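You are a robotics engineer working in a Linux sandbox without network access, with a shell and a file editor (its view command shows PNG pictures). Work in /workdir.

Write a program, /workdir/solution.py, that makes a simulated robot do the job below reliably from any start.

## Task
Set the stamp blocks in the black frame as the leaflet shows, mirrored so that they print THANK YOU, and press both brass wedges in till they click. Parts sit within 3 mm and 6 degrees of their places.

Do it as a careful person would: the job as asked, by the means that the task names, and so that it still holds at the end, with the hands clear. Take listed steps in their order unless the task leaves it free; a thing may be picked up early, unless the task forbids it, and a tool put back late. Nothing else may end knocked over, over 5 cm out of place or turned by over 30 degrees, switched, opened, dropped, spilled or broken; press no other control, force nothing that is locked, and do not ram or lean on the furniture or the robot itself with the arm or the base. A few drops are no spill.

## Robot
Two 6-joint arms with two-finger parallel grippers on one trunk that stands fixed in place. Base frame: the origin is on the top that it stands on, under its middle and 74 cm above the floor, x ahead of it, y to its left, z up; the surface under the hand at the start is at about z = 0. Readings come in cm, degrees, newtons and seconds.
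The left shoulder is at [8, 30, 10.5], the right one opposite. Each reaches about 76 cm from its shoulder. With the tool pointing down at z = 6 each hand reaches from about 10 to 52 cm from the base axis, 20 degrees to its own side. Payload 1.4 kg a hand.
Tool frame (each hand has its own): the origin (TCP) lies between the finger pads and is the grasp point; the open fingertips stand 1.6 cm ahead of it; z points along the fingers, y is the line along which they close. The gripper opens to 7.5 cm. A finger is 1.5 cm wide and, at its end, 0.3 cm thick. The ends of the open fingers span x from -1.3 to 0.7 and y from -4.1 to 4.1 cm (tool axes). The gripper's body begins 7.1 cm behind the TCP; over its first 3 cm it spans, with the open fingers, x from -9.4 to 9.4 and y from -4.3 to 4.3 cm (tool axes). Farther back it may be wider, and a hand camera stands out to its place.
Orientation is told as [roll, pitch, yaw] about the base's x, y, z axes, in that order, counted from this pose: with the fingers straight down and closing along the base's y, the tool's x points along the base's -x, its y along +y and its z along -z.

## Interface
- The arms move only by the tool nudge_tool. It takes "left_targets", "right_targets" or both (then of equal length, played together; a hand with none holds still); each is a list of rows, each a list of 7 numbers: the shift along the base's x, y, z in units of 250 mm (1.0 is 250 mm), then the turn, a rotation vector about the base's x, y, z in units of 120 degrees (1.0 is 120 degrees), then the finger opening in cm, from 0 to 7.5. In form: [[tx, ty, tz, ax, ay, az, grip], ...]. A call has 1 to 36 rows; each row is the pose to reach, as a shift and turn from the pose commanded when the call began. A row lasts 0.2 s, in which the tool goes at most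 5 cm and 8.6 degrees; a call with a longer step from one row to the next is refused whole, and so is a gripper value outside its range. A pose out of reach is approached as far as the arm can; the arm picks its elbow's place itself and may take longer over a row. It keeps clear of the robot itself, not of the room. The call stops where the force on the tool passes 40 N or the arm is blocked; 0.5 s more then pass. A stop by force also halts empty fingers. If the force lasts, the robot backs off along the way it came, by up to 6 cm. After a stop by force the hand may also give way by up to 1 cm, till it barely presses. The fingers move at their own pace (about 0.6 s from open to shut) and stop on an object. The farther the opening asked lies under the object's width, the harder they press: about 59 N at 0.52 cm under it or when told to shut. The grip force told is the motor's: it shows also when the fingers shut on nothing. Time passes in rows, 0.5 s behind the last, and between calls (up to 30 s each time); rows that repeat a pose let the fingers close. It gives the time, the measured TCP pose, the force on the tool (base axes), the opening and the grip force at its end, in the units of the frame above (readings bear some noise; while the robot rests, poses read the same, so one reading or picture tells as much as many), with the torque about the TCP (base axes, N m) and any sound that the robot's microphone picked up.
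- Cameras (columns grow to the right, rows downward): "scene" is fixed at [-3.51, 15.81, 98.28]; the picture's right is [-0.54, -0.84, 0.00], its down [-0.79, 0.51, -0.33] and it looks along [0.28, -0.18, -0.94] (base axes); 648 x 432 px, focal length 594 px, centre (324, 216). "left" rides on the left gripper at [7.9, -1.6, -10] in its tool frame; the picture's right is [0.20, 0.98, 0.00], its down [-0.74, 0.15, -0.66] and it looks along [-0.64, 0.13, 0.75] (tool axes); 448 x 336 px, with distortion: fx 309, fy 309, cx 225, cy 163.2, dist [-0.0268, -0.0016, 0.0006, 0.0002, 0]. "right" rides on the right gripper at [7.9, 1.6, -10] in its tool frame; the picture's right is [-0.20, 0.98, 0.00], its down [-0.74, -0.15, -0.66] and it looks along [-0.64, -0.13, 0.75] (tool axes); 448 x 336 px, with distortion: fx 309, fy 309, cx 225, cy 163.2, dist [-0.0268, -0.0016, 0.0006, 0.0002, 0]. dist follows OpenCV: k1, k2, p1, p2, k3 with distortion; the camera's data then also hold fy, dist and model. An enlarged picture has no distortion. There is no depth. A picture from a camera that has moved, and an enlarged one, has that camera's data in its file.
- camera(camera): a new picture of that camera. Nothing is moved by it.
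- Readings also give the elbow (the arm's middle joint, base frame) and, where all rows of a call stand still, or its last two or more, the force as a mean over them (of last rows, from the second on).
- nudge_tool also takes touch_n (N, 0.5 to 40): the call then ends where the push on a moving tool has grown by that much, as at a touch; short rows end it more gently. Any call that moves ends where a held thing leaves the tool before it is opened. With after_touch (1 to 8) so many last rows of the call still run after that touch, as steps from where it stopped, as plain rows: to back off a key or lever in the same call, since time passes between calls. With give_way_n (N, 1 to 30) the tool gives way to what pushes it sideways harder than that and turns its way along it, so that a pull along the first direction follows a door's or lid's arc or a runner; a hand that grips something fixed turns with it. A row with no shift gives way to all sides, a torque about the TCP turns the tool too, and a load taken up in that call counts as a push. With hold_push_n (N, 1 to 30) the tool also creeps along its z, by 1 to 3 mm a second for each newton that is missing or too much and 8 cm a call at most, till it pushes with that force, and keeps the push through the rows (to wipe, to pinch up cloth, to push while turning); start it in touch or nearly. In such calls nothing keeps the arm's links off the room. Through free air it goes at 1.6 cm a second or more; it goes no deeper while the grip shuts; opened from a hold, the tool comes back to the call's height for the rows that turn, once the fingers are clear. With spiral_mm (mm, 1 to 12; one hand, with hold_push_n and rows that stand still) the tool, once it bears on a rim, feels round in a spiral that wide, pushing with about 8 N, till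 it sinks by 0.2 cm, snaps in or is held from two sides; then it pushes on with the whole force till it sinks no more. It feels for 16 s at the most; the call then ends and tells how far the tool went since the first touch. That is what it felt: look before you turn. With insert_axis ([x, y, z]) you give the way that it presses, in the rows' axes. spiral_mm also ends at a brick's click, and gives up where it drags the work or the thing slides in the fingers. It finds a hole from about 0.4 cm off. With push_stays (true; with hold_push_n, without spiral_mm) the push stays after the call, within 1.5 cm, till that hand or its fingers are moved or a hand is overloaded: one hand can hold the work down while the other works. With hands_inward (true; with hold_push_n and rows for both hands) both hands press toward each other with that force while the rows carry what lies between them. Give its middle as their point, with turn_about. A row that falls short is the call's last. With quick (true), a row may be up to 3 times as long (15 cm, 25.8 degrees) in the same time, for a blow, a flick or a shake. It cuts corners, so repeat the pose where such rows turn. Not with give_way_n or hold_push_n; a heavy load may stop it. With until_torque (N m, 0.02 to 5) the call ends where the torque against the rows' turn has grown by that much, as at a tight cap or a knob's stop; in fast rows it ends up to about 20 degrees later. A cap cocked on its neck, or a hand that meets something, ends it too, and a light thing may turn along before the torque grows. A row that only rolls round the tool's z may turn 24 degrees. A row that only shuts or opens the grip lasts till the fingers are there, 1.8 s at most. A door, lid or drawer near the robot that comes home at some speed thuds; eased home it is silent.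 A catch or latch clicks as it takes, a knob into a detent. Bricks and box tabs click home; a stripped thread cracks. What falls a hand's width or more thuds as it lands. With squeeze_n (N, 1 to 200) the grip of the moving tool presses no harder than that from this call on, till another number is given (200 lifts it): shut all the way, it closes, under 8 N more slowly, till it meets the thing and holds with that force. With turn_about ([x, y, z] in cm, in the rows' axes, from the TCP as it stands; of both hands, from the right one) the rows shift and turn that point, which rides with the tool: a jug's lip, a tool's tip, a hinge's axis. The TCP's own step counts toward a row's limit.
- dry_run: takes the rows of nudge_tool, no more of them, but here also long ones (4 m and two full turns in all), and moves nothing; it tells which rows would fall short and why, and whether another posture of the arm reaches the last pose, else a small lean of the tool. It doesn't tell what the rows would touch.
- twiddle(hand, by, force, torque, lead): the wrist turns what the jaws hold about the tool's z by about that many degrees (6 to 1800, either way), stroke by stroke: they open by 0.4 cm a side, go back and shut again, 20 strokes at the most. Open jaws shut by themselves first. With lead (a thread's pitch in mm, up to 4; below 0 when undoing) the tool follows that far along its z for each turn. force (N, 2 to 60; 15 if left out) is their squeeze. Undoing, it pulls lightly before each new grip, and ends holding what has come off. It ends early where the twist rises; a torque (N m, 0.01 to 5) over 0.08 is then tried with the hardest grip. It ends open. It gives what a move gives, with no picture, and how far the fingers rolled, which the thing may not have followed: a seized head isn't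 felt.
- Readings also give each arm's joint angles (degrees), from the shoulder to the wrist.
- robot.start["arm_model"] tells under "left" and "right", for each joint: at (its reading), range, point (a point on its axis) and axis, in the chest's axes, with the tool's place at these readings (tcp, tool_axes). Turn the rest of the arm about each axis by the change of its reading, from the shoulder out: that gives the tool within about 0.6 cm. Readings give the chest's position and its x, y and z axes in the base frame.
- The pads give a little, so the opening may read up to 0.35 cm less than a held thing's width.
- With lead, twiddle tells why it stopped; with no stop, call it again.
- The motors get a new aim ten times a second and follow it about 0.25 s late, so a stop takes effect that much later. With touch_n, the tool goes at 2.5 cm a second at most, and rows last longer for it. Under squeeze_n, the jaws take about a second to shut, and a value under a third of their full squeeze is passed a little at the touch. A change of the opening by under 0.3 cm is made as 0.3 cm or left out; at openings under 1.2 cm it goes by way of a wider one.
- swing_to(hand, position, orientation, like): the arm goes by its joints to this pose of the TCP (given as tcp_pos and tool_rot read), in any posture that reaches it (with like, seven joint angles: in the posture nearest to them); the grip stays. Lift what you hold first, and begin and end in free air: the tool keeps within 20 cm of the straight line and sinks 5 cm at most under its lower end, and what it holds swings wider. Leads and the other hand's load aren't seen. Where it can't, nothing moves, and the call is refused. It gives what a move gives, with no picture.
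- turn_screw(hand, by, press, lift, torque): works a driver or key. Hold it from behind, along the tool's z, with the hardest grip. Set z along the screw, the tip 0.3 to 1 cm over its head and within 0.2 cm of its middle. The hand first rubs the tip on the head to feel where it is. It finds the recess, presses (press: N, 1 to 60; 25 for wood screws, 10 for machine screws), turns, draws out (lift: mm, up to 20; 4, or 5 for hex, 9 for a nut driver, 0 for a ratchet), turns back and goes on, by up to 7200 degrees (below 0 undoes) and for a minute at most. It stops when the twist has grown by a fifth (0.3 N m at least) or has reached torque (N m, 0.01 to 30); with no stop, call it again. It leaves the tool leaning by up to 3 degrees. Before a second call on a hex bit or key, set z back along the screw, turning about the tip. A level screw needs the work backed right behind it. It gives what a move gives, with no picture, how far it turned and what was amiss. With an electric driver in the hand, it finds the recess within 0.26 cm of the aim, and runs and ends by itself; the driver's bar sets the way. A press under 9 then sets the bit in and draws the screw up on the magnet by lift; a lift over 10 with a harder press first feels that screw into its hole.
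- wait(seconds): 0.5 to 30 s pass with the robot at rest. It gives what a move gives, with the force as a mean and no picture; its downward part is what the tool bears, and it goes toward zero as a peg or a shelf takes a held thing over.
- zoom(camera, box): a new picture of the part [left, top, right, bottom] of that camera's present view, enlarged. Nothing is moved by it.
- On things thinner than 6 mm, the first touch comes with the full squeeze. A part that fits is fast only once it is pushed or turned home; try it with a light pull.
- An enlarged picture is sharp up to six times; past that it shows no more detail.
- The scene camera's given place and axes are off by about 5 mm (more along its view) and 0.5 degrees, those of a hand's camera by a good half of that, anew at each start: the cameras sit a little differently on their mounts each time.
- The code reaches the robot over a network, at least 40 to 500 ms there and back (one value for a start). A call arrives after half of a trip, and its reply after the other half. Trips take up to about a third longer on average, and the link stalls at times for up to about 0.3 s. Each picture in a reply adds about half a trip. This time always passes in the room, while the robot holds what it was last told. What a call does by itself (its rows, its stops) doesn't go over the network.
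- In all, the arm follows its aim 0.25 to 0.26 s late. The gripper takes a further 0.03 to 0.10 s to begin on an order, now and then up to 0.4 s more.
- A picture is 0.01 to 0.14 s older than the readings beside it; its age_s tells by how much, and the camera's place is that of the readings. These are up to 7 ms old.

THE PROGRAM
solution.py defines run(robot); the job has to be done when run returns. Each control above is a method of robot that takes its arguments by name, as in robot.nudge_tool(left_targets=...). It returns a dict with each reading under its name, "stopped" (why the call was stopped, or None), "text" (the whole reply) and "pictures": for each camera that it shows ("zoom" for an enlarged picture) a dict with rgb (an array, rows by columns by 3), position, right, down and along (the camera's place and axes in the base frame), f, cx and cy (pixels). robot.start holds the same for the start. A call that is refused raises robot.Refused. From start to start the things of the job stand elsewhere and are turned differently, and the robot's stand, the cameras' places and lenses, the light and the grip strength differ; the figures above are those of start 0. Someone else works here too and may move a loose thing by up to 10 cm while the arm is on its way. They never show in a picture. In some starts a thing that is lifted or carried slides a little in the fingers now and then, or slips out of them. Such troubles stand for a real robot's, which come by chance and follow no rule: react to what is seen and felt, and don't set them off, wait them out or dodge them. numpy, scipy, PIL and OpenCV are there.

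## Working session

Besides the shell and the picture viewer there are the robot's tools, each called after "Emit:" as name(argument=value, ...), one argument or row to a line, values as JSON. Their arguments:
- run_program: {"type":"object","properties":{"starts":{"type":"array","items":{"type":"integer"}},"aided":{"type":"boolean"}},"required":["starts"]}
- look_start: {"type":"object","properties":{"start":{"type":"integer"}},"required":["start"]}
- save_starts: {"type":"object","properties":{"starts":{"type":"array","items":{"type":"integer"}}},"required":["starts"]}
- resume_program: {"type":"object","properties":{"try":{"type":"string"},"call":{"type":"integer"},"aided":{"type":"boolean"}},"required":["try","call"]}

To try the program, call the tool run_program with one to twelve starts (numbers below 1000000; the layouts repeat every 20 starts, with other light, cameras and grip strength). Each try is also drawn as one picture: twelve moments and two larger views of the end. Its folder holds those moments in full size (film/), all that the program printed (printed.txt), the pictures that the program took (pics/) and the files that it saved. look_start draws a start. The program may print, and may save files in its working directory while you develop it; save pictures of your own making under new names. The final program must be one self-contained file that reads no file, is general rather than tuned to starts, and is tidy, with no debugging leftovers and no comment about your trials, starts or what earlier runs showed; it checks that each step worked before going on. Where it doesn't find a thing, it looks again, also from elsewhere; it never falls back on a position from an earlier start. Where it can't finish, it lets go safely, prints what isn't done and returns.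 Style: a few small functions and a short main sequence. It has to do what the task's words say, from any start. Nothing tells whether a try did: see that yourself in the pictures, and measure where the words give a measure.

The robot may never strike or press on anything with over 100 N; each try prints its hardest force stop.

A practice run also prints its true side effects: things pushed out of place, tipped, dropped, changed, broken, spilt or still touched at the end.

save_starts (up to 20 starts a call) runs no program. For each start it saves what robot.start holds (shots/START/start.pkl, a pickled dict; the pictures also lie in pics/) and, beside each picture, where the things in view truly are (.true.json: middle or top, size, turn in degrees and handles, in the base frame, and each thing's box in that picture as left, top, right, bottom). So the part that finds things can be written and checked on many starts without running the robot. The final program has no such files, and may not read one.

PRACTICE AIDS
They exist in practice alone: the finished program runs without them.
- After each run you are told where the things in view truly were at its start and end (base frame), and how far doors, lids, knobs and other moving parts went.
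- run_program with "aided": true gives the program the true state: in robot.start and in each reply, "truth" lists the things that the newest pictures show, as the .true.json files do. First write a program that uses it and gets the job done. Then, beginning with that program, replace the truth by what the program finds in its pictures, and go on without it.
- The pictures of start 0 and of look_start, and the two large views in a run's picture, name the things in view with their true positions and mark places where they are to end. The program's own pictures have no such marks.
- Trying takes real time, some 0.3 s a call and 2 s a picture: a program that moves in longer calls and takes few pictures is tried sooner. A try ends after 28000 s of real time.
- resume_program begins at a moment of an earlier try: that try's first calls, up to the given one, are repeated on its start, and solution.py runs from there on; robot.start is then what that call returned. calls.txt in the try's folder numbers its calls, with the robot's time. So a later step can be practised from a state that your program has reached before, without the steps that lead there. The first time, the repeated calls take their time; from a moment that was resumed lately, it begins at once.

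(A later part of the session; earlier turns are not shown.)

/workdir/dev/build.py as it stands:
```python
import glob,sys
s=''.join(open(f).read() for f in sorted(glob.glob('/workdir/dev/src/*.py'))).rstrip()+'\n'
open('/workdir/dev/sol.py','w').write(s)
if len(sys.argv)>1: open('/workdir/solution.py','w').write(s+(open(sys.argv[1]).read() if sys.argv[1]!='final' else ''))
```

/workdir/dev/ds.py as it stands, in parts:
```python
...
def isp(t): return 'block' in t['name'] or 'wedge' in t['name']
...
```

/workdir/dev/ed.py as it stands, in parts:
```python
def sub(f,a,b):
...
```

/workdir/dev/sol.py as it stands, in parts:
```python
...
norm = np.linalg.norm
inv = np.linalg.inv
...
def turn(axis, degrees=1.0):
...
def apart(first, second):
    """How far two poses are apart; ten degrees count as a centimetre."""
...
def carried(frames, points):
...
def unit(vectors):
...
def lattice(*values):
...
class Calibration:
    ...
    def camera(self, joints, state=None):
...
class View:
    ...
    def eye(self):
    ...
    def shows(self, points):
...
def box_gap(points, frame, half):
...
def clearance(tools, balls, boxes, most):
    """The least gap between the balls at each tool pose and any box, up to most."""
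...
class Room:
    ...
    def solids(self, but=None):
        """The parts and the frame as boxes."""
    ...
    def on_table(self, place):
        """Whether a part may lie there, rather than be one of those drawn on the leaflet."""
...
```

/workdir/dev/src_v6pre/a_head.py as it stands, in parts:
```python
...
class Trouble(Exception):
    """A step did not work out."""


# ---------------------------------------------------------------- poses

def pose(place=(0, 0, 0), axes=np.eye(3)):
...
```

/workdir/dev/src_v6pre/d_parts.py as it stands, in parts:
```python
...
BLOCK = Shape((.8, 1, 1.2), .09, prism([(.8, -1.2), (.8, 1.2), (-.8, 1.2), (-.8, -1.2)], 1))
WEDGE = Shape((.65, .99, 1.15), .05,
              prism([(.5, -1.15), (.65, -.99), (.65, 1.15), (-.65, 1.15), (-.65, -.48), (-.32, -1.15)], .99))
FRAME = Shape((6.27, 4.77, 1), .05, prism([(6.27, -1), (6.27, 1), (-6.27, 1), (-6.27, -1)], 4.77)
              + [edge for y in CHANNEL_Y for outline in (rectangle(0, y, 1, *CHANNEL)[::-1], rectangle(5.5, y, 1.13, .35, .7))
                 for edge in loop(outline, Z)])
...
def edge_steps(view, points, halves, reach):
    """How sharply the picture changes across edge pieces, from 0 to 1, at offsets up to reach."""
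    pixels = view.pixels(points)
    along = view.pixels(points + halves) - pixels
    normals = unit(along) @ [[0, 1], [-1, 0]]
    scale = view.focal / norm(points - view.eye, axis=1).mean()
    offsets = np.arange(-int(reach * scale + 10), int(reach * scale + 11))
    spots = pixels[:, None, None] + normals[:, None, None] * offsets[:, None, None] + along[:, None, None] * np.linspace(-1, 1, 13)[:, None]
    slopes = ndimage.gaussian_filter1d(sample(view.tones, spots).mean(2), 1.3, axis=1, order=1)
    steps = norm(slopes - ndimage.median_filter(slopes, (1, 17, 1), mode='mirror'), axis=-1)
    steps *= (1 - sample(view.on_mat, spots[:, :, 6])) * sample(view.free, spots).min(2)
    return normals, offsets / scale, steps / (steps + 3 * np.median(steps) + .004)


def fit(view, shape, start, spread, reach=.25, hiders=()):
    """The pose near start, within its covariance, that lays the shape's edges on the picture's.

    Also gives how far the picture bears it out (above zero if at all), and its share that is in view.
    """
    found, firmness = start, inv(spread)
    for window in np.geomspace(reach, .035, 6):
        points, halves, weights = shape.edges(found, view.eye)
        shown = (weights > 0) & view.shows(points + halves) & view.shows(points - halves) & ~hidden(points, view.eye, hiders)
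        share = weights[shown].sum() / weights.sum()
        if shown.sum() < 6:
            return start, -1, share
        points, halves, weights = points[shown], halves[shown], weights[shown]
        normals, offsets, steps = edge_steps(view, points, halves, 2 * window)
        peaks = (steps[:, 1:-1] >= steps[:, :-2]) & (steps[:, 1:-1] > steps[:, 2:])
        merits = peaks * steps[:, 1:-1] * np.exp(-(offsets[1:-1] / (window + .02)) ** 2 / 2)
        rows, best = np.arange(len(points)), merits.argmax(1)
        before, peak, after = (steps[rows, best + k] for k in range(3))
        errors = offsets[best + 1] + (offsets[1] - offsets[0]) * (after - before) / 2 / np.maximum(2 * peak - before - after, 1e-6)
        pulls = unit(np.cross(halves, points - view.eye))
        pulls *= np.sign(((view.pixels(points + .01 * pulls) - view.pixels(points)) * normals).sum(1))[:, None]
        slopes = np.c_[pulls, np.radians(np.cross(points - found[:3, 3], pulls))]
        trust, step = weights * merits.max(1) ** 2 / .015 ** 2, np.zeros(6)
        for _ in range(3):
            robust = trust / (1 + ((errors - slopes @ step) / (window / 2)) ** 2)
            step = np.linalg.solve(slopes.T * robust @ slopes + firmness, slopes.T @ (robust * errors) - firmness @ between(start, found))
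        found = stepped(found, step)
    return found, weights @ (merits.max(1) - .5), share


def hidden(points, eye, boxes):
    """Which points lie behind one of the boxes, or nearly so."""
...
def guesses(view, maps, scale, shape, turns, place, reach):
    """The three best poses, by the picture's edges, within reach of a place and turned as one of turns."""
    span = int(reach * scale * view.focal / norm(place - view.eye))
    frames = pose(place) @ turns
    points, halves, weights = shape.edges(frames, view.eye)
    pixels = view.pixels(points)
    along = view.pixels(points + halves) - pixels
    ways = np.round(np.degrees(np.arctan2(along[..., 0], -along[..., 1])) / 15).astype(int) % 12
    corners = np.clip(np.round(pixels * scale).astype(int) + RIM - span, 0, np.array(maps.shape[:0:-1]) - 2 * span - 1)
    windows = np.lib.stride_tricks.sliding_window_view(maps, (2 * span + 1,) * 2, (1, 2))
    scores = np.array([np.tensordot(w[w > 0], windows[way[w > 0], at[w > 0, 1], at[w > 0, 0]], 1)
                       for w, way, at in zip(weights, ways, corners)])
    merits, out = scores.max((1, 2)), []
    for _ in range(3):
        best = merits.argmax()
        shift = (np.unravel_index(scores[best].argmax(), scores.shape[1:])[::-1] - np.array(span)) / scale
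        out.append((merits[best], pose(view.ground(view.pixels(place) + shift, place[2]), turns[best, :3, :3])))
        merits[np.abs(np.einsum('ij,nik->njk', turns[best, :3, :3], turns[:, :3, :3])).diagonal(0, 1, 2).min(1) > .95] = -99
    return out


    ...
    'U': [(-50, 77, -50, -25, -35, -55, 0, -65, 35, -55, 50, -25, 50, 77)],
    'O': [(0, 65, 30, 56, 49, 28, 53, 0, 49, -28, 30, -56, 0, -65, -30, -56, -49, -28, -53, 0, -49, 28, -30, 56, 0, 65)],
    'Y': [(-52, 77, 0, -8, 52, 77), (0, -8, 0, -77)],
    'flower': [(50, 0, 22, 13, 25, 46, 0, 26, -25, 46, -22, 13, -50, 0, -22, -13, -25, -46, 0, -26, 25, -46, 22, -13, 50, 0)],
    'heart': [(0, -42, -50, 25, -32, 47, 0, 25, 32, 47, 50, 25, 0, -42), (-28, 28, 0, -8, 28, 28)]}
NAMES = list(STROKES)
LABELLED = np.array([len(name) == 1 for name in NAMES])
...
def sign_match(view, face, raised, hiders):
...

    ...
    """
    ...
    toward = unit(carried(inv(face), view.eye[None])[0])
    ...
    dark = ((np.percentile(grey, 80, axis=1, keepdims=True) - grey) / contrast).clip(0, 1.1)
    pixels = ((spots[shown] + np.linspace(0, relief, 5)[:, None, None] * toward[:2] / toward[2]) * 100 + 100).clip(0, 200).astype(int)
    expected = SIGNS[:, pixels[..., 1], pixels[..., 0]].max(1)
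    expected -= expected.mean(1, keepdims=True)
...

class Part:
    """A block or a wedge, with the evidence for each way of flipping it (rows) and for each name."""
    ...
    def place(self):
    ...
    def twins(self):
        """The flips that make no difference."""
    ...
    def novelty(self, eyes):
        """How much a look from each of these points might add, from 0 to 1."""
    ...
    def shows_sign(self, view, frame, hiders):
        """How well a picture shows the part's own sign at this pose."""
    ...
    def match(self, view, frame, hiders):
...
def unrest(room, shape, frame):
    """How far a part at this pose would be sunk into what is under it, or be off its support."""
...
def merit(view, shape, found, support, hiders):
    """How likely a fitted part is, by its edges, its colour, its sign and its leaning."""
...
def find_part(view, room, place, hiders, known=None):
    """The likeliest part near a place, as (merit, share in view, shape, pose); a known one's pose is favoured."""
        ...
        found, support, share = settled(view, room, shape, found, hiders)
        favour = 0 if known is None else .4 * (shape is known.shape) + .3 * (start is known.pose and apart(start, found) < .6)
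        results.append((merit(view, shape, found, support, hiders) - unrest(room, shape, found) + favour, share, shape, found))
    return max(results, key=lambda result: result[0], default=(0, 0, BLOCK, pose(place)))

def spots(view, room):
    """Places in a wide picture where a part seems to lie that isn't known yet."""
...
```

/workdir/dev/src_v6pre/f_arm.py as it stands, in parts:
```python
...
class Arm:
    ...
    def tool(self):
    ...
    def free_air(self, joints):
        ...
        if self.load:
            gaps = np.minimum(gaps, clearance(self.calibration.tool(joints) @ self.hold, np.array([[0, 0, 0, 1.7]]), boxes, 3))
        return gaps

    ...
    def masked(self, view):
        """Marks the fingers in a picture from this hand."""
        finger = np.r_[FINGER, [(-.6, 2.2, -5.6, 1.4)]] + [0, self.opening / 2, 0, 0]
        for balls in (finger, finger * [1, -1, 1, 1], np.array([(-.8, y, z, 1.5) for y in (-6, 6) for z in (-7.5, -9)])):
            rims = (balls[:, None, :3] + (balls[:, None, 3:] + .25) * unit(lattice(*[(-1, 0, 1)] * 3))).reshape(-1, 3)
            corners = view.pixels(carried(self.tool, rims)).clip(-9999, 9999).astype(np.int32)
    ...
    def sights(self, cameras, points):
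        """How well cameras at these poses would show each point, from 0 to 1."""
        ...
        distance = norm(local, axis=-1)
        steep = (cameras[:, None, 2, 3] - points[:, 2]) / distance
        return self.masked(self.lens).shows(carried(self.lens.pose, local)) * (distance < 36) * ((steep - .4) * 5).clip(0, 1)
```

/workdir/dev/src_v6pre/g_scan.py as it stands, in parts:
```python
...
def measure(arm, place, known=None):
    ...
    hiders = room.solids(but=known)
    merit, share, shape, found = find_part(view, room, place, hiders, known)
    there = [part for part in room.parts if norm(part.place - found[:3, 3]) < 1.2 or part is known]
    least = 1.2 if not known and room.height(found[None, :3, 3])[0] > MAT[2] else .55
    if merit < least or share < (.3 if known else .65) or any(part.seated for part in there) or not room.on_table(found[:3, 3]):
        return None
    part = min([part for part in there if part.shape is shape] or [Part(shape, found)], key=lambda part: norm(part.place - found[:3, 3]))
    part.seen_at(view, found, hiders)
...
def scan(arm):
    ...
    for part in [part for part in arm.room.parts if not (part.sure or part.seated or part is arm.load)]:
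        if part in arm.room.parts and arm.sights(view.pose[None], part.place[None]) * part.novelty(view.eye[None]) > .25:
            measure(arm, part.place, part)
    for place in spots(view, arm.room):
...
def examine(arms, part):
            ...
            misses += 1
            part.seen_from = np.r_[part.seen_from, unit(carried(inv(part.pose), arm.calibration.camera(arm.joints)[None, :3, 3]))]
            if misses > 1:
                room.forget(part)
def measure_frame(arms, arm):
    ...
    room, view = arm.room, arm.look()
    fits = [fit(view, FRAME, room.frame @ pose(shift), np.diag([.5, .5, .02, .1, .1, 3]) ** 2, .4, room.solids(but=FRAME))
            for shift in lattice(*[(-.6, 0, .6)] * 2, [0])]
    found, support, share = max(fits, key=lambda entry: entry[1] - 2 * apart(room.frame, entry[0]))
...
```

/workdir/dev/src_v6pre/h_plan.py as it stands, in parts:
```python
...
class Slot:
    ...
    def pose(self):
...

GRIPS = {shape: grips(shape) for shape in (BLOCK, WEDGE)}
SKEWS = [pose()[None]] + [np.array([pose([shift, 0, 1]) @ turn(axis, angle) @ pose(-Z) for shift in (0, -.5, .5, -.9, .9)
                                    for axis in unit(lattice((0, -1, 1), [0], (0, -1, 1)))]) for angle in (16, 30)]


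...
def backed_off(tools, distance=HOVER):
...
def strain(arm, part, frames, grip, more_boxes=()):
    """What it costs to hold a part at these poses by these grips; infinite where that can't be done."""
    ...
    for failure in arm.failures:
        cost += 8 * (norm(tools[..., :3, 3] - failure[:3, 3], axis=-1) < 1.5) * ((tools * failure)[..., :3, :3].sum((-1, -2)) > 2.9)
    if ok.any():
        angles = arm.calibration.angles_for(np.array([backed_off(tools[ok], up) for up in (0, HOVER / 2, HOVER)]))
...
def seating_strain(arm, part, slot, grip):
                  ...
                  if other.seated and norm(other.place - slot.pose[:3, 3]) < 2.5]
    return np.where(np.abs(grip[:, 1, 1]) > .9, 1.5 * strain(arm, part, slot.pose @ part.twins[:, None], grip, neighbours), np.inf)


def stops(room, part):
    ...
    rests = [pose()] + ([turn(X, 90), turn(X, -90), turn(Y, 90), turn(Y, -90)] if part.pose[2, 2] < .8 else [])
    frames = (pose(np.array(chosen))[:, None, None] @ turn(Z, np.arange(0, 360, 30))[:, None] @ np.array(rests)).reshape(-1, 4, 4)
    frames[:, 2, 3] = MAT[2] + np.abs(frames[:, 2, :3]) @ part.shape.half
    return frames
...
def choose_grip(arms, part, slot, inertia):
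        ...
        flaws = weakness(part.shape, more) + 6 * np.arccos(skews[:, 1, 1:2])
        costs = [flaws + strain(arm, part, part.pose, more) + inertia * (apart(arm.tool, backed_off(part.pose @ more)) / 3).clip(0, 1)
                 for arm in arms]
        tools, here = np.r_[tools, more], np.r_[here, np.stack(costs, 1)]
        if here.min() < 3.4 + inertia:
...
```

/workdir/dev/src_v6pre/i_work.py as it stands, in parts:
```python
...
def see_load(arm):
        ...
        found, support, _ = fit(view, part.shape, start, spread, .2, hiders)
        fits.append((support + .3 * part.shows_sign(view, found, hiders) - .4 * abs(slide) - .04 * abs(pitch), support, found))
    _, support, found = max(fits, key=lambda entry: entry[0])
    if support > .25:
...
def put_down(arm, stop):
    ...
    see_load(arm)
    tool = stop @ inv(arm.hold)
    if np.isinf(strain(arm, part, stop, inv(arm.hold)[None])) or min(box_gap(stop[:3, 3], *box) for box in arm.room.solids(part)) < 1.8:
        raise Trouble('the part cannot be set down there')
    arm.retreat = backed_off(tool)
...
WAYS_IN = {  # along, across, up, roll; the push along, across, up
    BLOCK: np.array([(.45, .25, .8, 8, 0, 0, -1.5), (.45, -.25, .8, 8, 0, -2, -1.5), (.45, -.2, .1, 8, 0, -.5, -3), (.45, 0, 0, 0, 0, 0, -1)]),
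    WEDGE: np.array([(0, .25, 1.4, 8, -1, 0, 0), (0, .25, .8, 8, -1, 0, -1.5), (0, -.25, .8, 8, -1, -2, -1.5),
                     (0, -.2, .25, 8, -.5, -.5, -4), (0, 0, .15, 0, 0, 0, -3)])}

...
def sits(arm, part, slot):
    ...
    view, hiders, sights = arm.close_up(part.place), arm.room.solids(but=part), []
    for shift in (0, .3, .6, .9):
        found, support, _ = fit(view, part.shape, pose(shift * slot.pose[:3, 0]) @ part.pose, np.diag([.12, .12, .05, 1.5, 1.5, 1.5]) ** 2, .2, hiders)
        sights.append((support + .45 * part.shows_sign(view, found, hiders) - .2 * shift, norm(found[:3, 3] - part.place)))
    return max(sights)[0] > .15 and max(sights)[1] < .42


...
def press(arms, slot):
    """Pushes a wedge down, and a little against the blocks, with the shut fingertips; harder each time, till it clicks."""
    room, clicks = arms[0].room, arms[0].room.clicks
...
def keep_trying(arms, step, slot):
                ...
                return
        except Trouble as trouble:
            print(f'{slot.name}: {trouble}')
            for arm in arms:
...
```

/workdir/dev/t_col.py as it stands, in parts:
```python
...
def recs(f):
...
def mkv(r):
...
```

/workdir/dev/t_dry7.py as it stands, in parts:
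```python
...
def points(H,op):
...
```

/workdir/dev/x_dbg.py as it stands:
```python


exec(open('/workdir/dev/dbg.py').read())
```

```bash
cd /workdir/dev; export OMP_NUM_THREADS=1 OPENBLAS_NUM_THREADS=1; python3 - <<'E'
from ed import sub
d='d_parts.py'
sub(d,"""    spots = pixels[:, None, None] + normals[:, None, None] * offsets[:, None, None] + along[:, None, None] * np.linspace(-1, 1, 13)[:, None]
""","""    spots = (pixels[:, None, None] + normals[:, None, None] * offsets[:, None, None]
             + along[:, None, None] * np.linspace(-1, 1, 13)[:, None])
""")
sub(d,"""        shown = (weights > 0) & view.shows(points + halves) & view.shows(points - halves) & ~hidden(points, view.eye, hiders)
""","""        shown = ((weights > 0) & view.shows(points + halves) & view.shows(points - halves)
                 & ~hidden(points, view.eye, hiders))
""")
sub(d,"""        errors = offsets[best + 1] + (offsets[1] - offsets[0]) * (after - before) / 2 / np.maximum(2 * peak - before - after, 1e-6)
""","""        fraction = (after - before) / 2 / np.maximum(2 * peak - before - after, 1e-6)
        errors = offsets[best + 1] + fraction * (offsets[1] - offsets[0])
""")
sub(d,"""        merits[np.abs(np.einsum('ij,nik->njk', turns[best, :3, :3], turns[:, :3, :3])).diagonal(0, 1, 2).min(1) > .95] = -99
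""","""        merits[np.abs((turns[best] * turns)[:, :3, :3].sum(1)).min(1) > .95] = -99
""")
sub(d,"""    'O': [(0, 65, 30, 56, 49, 28, 53, 0, 49, -28, 30, -56, 0, -65, -30, -56, -49, -28, -53, 0, -49, 28, -30, 56, 0, 65)],
""","""    'O': [(0, 65, 30, 56, 49, 28, 53, 0, 49, -28, 30, -56,
           0, -65, -30, -56, -49, -28, -53, 0, -49, 28, -30, 56, 0, 65)],
""")
sub(d,"""    'flower': [(50, 0, 22, 13, 25, 46, 0, 26, -25, 46, -22, 13, -50, 0, -22, -13, -25, -46, 0, -26, 25, -46, 22, -13, 50, 0)],
""","""    'flower': [(50, 0, 22, 13, 25, 46, 0, 26, -25, 46, -22, 13,
                -50, 0, -22, -13, -25, -46, 0, -26, 25, -46, 22, -13, 50, 0)],
""")
sub(d,"""    pixels = ((spots[shown] + np.linspace(0, relief, 5)[:, None, None] * toward[:2] / toward[2]) * 100 + 100).clip(0, 200).astype(int)
""","""    sight_lines = spots[shown] + np.linspace(0, relief, 5)[:, None, None] * toward[:2] / toward[2]
    pixels = (sight_lines * 100 + 100).clip(0, 200).astype(int)
""")
sub(d,"""        favour = 0 if known is None else .4 * (shape is known.shape) + .3 * (start is known.pose and apart(start, found) < .6)
        results.append((merit(view, shape, found, support, hiders) - unrest(room, shape, found) + favour, share, shape, found))
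""","""        score = merit(view, shape, found, support, hiders) - unrest(room, shape, found)
        if known:
            score += .4 * (shape is known.shape) + .3 * (start is known.pose and apart(start, found) < .6)
        results.append((score, share, shape, found))
""")
f='f_arm.py'
sub(f,"""            gaps = np.minimum(gaps, clearance(self.calibration.tool(joints) @ self.hold, np.array([[0, 0, 0, 1.7]]), boxes, 3))
""","""            loads = self.calibration.tool(joints) @ self.hold
            gaps = np.minimum(gaps, clearance(loads, np.array([[0, 0, 0, 1.7]]), boxes, 3))
""")
sub(f,"""        for balls in (finger, finger * [1, -1, 1, 1], np.array([(-.8, y, z, 1.5) for y in (-6, 6) for z in (-7.5, -9)])):
""","""        rail = np.array([(-.8, y, z, 1.5) for y in (-6, 6) for z in (-7.5, -9)])
        for balls in (finger, finger * [1, -1, 1, 1], rail):
""")
sub(f,"""        steep = (cameras[:, None, 2, 3] - points[:, 2]) / distance
        return self.masked(self.lens).shows(carried(self.lens.pose, local)) * (distance < 36) * ((steep - .4) * 5).clip(0, 1)
""","""        steep = (((cameras[:, None, 2, 3] - points[:, 2]) / distance - .4) * 5).clip(0, 1)
        return self.masked(self.lens).shows(carried(self.lens.pose, local)) * (distance < 36) * steep
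""")
g='g_scan.py'
sub(g,"""    if merit < least or share < (.3 if known else .65) or any(part.seated for part in there) or not room.on_table(found[:3, 3]):
        return None
""","""    if score < least or share < (.3 if known else .65):
        return None
    if any(part.seated for part in there) or not room.on_table(found[:3, 3]):
        return None
""")
sub(g,"    merit, share, shape, found = find_part(","    score, share, shape, found = find_part(")
sub(g,"""        if part in arm.room.parts and arm.sights(view.pose[None], part.place[None]) * part.novelty(view.eye[None]) > .25:
""","""        worth = arm.sights(view.pose[None], part.place[None]) * part.novelty(view.eye[None])
        if part in arm.room.parts and worth > .25:
""")
sub(g,"""            part.seen_from = np.r_[part.seen_from, unit(carried(inv(part.pose), arm.calibration.camera(arm.joints)[None, :3, 3]))]
""","""            eye = arm.calibration.camera(arm.joints)[None, :3, 3]
            part.seen_from = np.r_[part.seen_from, unit(carried(inv(part.pose), eye))]
""")
sub(g,"""    fits = [fit(view, FRAME, room.frame @ pose(shift), np.diag([.5, .5, .02, .1, .1, 3]) ** 2, .4, room.solids(but=FRAME))
""","""    spread = np.diag([.5, .5, .02, .1, .1, 3]) ** 2
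    fits = [fit(view, FRAME, room.frame @ pose(shift), spread, .4, room.solids(but=FRAME))
""")
h='h_plan.py'
sub(h,"""SKEWS = [pose()[None]] + [np.array([pose([shift, 0, 1]) @ turn(axis, angle) @ pose(-Z) for shift in (0, -.5, .5, -.9, .9)
                                    for axis in unit(lattice((0, -1, 1), [0], (0, -1, 1)))]) for angle in (16, 30)]
""","""SKEWS = [pose()[None], skews_by(16), skews_by(30)]
""")
sub(h,"""GRIPS = {shape""","""def skews_by(angle):
    \"\"\"Ways to shift a grip and to turn it askew; the part swings round as the fingers shut.\"\"\"
    axes = unit(lattice((0, -1, 1), [0], (0, -1, 1)))
    return np.concatenate([pose([shift, 0, 1]) @ turn(axes, angle) @ pose(-Z) for shift in (0, -.5, .5, -.9, .9)])


GRIPS = {shape""")
sub(h,"""        cost += 8 * (norm(tools[..., :3, 3] - failure[:3, 3], axis=-1) < 1.5) * ((tools * failure)[..., :3, :3].sum((-1, -2)) > 2.9)
""","""        alike = (tools * failure)[..., :3, :3].sum((-1, -2)) > 2.9
        cost += 8 * alike * (norm(tools[..., :3, 3] - failure[:3, 3], axis=-1) < 1.5)
""")
sub(h,"""    return np.where(np.abs(grip[:, 1, 1]) > .9, 1.5 * strain(arm, part, slot.pose @ part.twins[:, None], grip, neighbours), np.inf)
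""","""    costs = 1.5 * strain(arm, part, slot.pose @ part.twins[:, None], grip, neighbours)
    return np.where(np.abs(grip[:, 1, 1]) > .9, costs, np.inf)
""")
sub(h,"""    frames = (pose(np.array(chosen))[:, None, None] @ turn(Z, np.arange(0, 360, 30))[:, None] @ np.array(rests)).reshape(-1, 4, 4)
""","""    turns = turn(Z, np.arange(0, 360, 30))[:, None] @ np.array(rests)
    frames = (pose(chosen)[:, None, None] @ turns).reshape(-1, 4, 4)
""")
sub(h,"""        costs = [flaws + strain(arm, part, part.pose, more) + inertia * (apart(arm.tool, backed_off(part.pose @ more)) / 3).clip(0, 1)
                 for arm in arms]
""","""        costs = [flaws + strain(arm, part, part.pose, more)
                 + inertia * (apart(arm.tool, backed_off(part.pose @ more)) / 3).clip(0, 1) for arm in arms]
""")
i='i_work.py'
sub(i,"""        fits.append((support + .3 * part.shows_sign(view, found, hiders) - .4 * abs(slide) - .04 * abs(pitch), support, found))
""","""        score = support + .3 * part.shows_sign(view, found, hiders) - .4 * abs(slide) - .04 * abs(pitch)
        fits.append((score, support, found))
""")
sub(i,"""    tool = stop @ inv(arm.hold)
    if np.isinf(strain(arm, part, stop, inv(arm.hold)[None])) or min(box_gap(stop[:3, 3], *box) for box in arm.room.solids(part)) < 1.8:
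""","""    tool, gap = stop @ inv(arm.hold), min(box_gap(stop[:3, 3], *box) for box in arm.room.solids(part))
    if gap < 1.8 or np.isinf(strain(arm, part, stop, inv(arm.hold)[None])):
""")
sub(i,"""    BLOCK: np.array([(.45, .25, .8, 8, 0, 0, -1.5), (.45, -.25, .8, 8, 0, -2, -1.5), (.45, -.2, .1, 8, 0, -.5, -3), (.45, 0, 0, 0, 0, 0, -1)]),
""","""    BLOCK: np.array([(.45, .25, .8, 8, 0, 0, -1.5), (.45, -.25, .8, 8, 0, -2, -1.5),
                     (.45, -.2, .1, 8, 0, -.5, -3), (.45, 0, 0, 0, 0, 0, -1)]),
""")
sub(i,"""    for shift in (0, .3, .6, .9):
        found, support, _ = fit(view, part.shape, pose(shift * slot.pose[:3, 0]) @ part.pose, np.diag([.12, .12, .05, 1.5, 1.5, 1.5]) ** 2, .2, hiders)
        sights.append((support + .45 * part.shows_sign(view, found, hiders) - .2 * shift, norm(found[:3, 3] - part.place)))
    return max(sights)[0] > .15 and max(sights)[1] < .42
""","""    for shift in (-.25, 0, .3, .6, .9):
        start = pose(shift * slot.pose[:3, 0]) @ part.pose
        found, support, _ = fit(view, part.shape, start, np.diag([.12, .12, .05, 1.5, 1.5, 1.5]) ** 2, .2, hiders)
        score = support + .45 * part.shows_sign(view, found, hiders) - .2 * abs(shift)
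        sights.append((score, norm(found[:3, 3] - part.place)))
    score, off = max(sights)
    return score > .15 and off < .42
""")
sub(i,'''"""Pushes a wedge down, and a little against the blocks, with the shut fingertips; harder each time, till it clicks."""''',
 '''"""Pushes a wedge down and a little against the blocks with the shut fingertips, ever harder, till it clicks."""''')
sub(i,"""        except Trouble as trouble:
            print(f'{slot.name}: {trouble}')""","""        except (Trouble, ValueError) as trouble:
            print(f'{slot.name}: {trouble}')""") if 0 else None
E
grep -n "except Trouble" src/*.py; python3 wrap.py 2 write | grep -c . ; python3 wrap.py 2; cd ..; python3 dev/build.py; python3 -m pyflakes dev/sol.py 2>&1 | head; wc dev/sol.py
cat > dev/t_chk3.py <<'E'
from t_col import *
def rate(v,r,E,shifts):
    shape=WEDGE if r['wedge'] else BLOCK; out=[]
    for s in shifts:
        f,sup,sh=fit(v,shape,pose(s*r['x'])@E,np.diag([.12,.12,.05,1.5,1.5,1.5])**2,.2,r['hiders'])
        g=0 if r['wedge'] else Part(BLOCK,f).match(v,f,r['hiders'])[NAMES.index(r['name'])]
        out.append((sup+.45*g-.2*abs(s),norm(f[:3,3]-E[:3,3]),(f[:3,3]-E[:3,3])@r['x']))
    return max(out)
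R=[]
for fn in sorted(glob.glob('../runs/022_*/views.pkl')):
  for r in recs(fn):
    if r['kind']!='check': continue
    v=mkv(r); r['x']=r['hiders'][0][0][:3,0]; E=r['expect']
    T=[t for t in r['truth'] if isp(t)]; P=carried(r['W'],np.array([t['centre'] for t in T],float)); i=norm(P-E[:3,3],axis=1).argmin()
    R.append((int(fn.split('start')[1].split('/')[0]),r['wedge'],(P[i]-E[:3,3])@r['x'],*rate(v,r,E,(0,.3,.6,.9)),*rate(v,r,E,(-.25,0,.3,.6,.9)),*rate(v,r,pose(-.55*r['x'])@E,(-.25,0,.3,.6,.9))))
R=np.array(R); ok=lambda k:(R[:,k]>.15)&(R[:,k+1]<.42)
print(len(R),ok(3).sum(),ok(6).sum(),ok(9).sum()); print(R[~ok(3)|~ok(6)]); print(R[ok(9)])
E
cd dev; python3 t_chk3.py
```

```text
src/i_work.py:222:        except Trouble as trouble:
src/j_main.py:22:            except Trouble:
src/j_main.py:37:    except Trouble as trouble:
44
python3.13: No module named pyflakes
 1638 10596 81740 dev/sol.py
128 123 126 16
[[203.     0.     0.75   1.29   0.72   0.72   1.29   0.72   0.72   0.06   0.17   0.16]
 [203.     0.     0.75   0.4    0.79   0.79   0.66   0.42  -0.42   0.69   0.1    0.1 ]
 [ 30.     0.    -0.28  -0.     0.03   0.02   1.24   0.28  -0.28   1.23   0.28   0.27]
 [ 35.     0.    -0.26   0.04   0.05   0.04   1.34   0.25  -0.25   1.33   0.3    0.3 ]
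 [ 35.     0.    -0.26   0.23   0.7    0.69   1.42   0.23  -0.23   1.41   0.32   0.32]]
[[203.     0.     0.75   0.4    0.79   0.79   0.66   0.42  -0.42   0.69   0.1    0.1 ]
 [ 30.     0.    -0.28  -0.     0.03   0.02   1.24   0.28  -0.28   1.23   0.28   0.27]
 [ 30.     0.    -0.28   1.21   0.17  -0.17   1.21   0.17  -0.17   1.17   0.3    0.3 ]
 [ 30.     1.     0.1    0.6    0.11  -0.08   0.6    0.11  -0.08   0.51   0.13   0.04]
 [ 30.     0.    -0.27   0.72   0.08  -0.04   0.73   0.25  -0.23   0.72   0.33   0.32]
 [ 30.     1.     0.12   0.4    0.37   0.36   0.4    0.37   0.36   0.48   0.08   0.02]
 [ 31.     0.    -0.12   0.24   0.12   0.11   0.47   0.33  -0.32   0.46   0.23   0.23]
 [ 33.     0.    -0.08   1.65   0.13  -0.1    1.65   0.13  -0.1    1.52   0.29   0.29]
 [ 35.     0.    -0.26   0.04   0.05   0.04   1.34   0.25  -0.25   1.33   0.3    0.3 ]
 [ 35.     0.    -0.26   0.23   0.7    0.69   1.42   0.23  -0.23   1.41   0.32   0.32]
 [ 35.     1.     0.15   0.51   0.07  -0.03   0.51   0.07  -0.03   0.45   0.16   0.07]
 [ 37.     1.     0.15   0.49   0.11  -0.08   0.49   0.11  -0.08   0.51   0.06   0.04]
 [ 37.     1.     0.08   0.49   0.07  -0.05   0.49   0.07  -0.05   0.46   0.11   0.03]
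 [ 38.     1.     0.08   0.73   0.11   0.03   0.73   0.11   0.03   0.62   0.41   0.39]
 [ 39.     0.    -0.27   1.59   0.17  -0.16   1.59   0.17  -0.16   1.5    0.36   0.36]
 [ 39.     1.     0.07   0.55   0.07  -0.04   0.55   0.07  -0.04   0.53   0.32   0.32]]
```

```bash
cd /workdir/dev; export OMP_NUM_THREADS=1 OPENBLAS_NUM_THREADS=1; python3 - <<'E'
from ed import sub
sub('i_work.py','(-.25, 0, .3, .6, .9)','(-.2, 0, .3, .6, .9)')
sub('a_head.py','''    """A step did not work out."""
''','''    """A step did not work out."""


FAULTS = (Trouble, ValueError)  # the latter from a fit or a plan that has no solution
''')
sub('i_work.py','except Trouble as trouble','except FAULTS as trouble')
sub('j_main.py','except Trouble as trouble','except FAULTS as trouble')
sub('j_main.py','except Trouble:','except FAULTS:')
E
sed -i 's/-.25,0,.3/-.2,0,.3/g' t_chk3.py; cd ..; python3 dev/build.py; cd dev; python3 t_chk3.py | head -8; python3 t_plan8.py | cut -c1-150; cat t_find.py | head -30
```

```text
128 123 126 16
[[203.     0.     0.75   1.29   0.72   0.72   1.29   0.72   0.72   0.06   0.17   0.16]
 [203.     0.     0.75   0.4    0.79   0.79   0.4    0.79   0.79   0.69   0.1    0.1 ]
 [ 30.     0.    -0.28  -0.     0.03   0.02   1.24   0.26  -0.26   1.23   0.28   0.27]
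 [ 35.     0.    -0.26   0.04   0.05   0.04   1.4    0.23  -0.23   1.33   0.3    0.3 ]
 [ 35.     0.    -0.26   0.23   0.7    0.69   1.42   0.23  -0.23   1.41   0.32   0.32]]
[[203.     0.     0.75   0.4    0.79   0.79   0.4    0.79   0.79   0.69   0.1    0.1 ]
 [ 30.     0.    -0.28  -0.     0.03   0.02   1.24   0.26  -0.26   1.23   0.28   0.27]
right [ 73.  -2. 134.  69. -14. -41.] own [0.94 0.92 0.79 0.92 1.29] [2.16] weak [1.28] w 2.94 y [-0.87 -0.35  0.35] z [ 0.11 -0.34 -0.93] [2.99] 6.7 
right [ 77. -28. 149.  57. -15. -34.] own [0.57 0.44 0.36 0.29 0.29] [0.78] weak [0.79] w 2.8 y [-0.87 -0.13  0.48] z [ 0.26  0.03 -0.97] [3.33] 6.5 s
right [ 55.   0. 134.  67.   1. -30.] own [0.42 0.28 0.39 0.78 1.37] [2.28] weak [1.92] w 2.39 y [-0.96 -0.14  0.24] z [-0.21 -0.22 -0.95] [3.77] 6.2 
right [ 73.  -2. 134.  69. -14. -41.] own [0.94 0.92 0.79 0.92 1.29] [2.16] weak [1.28] w 2.94 y [-0.87 -0.35  0.35] z [ 0.11 -0.34 -0.93] [10.99] 6.3
right [ 63. -22. 146.  57.  -0. -23.] own [0.43 0.35 0.28 0.23 0.4 ] [1.55] weak [1.23] w 2.59 y [-0.87  0.    0.5 ] z [-0. -0. -1.] [3.8] 5.9 s
right [ 64.   5. 132.  67.  -4. -30.] own [0.79 0.64 0.59 0.84 1.32] [2.32] weak [1.92] w 2.92 y [-0.87 -0.25  0.43] z [-0.13 -0.37 -0.92] [3.25] 5.9 
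right [ 80.  -3. 136.  62.  -5. -10.] own [0.11 0.2  0.18 0.16 0.14] [0.14] weak [2.17] w 3.11 y [-0.48 -0.13  0.87] z [ 0.03 -0.26 -0.97] [8.43] 6.4 
right [ 63. -22. 146.  57.  -0. -23.] own [0.43 0.35 0.28 0.23 0.4 ] [1.55] weak [1.23] w 2.59 y [-0.87  0.    0.5 ] z [-0. -0. -1.] [11.8] 7.1 s
peak MB 317.068
from t_col import *
from multiprocessing import Pool
F=pickle.load(open('finds.pkl','rb'))
def one(r):
    v=mkv(r); room=Room(r['mat']); room.frame=r['frame']; k=None
    if r['known']: k=Part(WEDGE if r['known'][0] else BLOCK,r['known'][1])
    m,sh,shape,f=find_part(v,room,r['place'],r['hiders'],k)
    ok=m>=.55 and sh>=(.3 if k else .65)
    if r['t'] is None: return (r['st'],r['call'],ok,m,np.nan,np.nan,sh,k is not None),f,shape is WEDGE
    e=norm(f[:3,3]+(0 if shape is WEDGE else .1*f[:3,2])-r['c3']); e=min(e,norm(f[:3,3]-(0 if shape is WEDGE else .1*f[:3,2])-r['c3']))
    t=np.degrees(np.arccos(abs(f[2,2]).clip(0,1))); tt=min(r['t']['tilt'],180-r['t']['tilt'])
    return (r['st'],r['call'],ok,m,e+9*((shape is WEDGE)!=('wedge' in r['t']['name'])),abs(t-tt),sh,k is not None),f,shape is WEDGE
if __name__=='__main__':
    with Pool(2) as p: out=p.map(one,F)
    pickle.dump(out,open('finds_out.pkl','wb')); E=np.array([o[0] for o in out],float); has=~np.isnan(E[:,4]); ok=E[:,2]>0
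    print('none there',(~has).sum(),'accepted',(ok&~has).sum(),E[ok&~has][:,[0,1,3]].tolist())
    print('there',has.sum(),'rejected',(has&~ok).sum(),'known rejected',E[has&~ok&(E[:,7]>0)][:,[0,1,3,4,6]].round(2).tolist())
    bad=has&ok&((E[:,4]>.35)|(E[:,5]>8)); print('bad',bad.sum()); print(E[bad][:,[0,1,3,4,5,6,7]]); print('err',np.percentile(E[has&ok,4],[50,90,99]))
```

```bash
cd /workdir/dev; export OMP_NUM_THREADS=1 OPENBLAS_NUM_THREADS=1; python3 t_find.py | cut -c1-250; rm -rf src_v6pre; cp -r src src_v6; cd ..; python3 dev/build.py dev/x_dbg.py
```

```text
none there 144 accepted 11 [[0.0, 66.0, 0.6307384331022688], [1.0, 311.0, 1.0048418144022013], [10.0, 60.0, 0.5694950618881437], [10.0, 403.0, 1.0102848280428087], [11.0, 36.0, 0.6839726874679704], [11.0, 59.0, 1.031445349863283], [12.0, 41.0, 0.5725
there 498 rejected 22 known rejected []
bad 6
[[  1.    65.     1.54   0.37   5.58   0.85   0.  ]
 [  1.   310.     1.32   0.16  12.57   0.67   0.  ]
 [  1.   319.     1.94   0.43   0.77   1.     1.  ]
 [  4.   389.     0.9    0.25  12.77   0.76   0.  ]
 [  9.    31.     1.11   0.83  12.12   0.67   0.  ]
 [  9.    60.     1.58   0.69   0.97   0.77   0.  ]]
err [0.06 0.12 0.3 ]
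```

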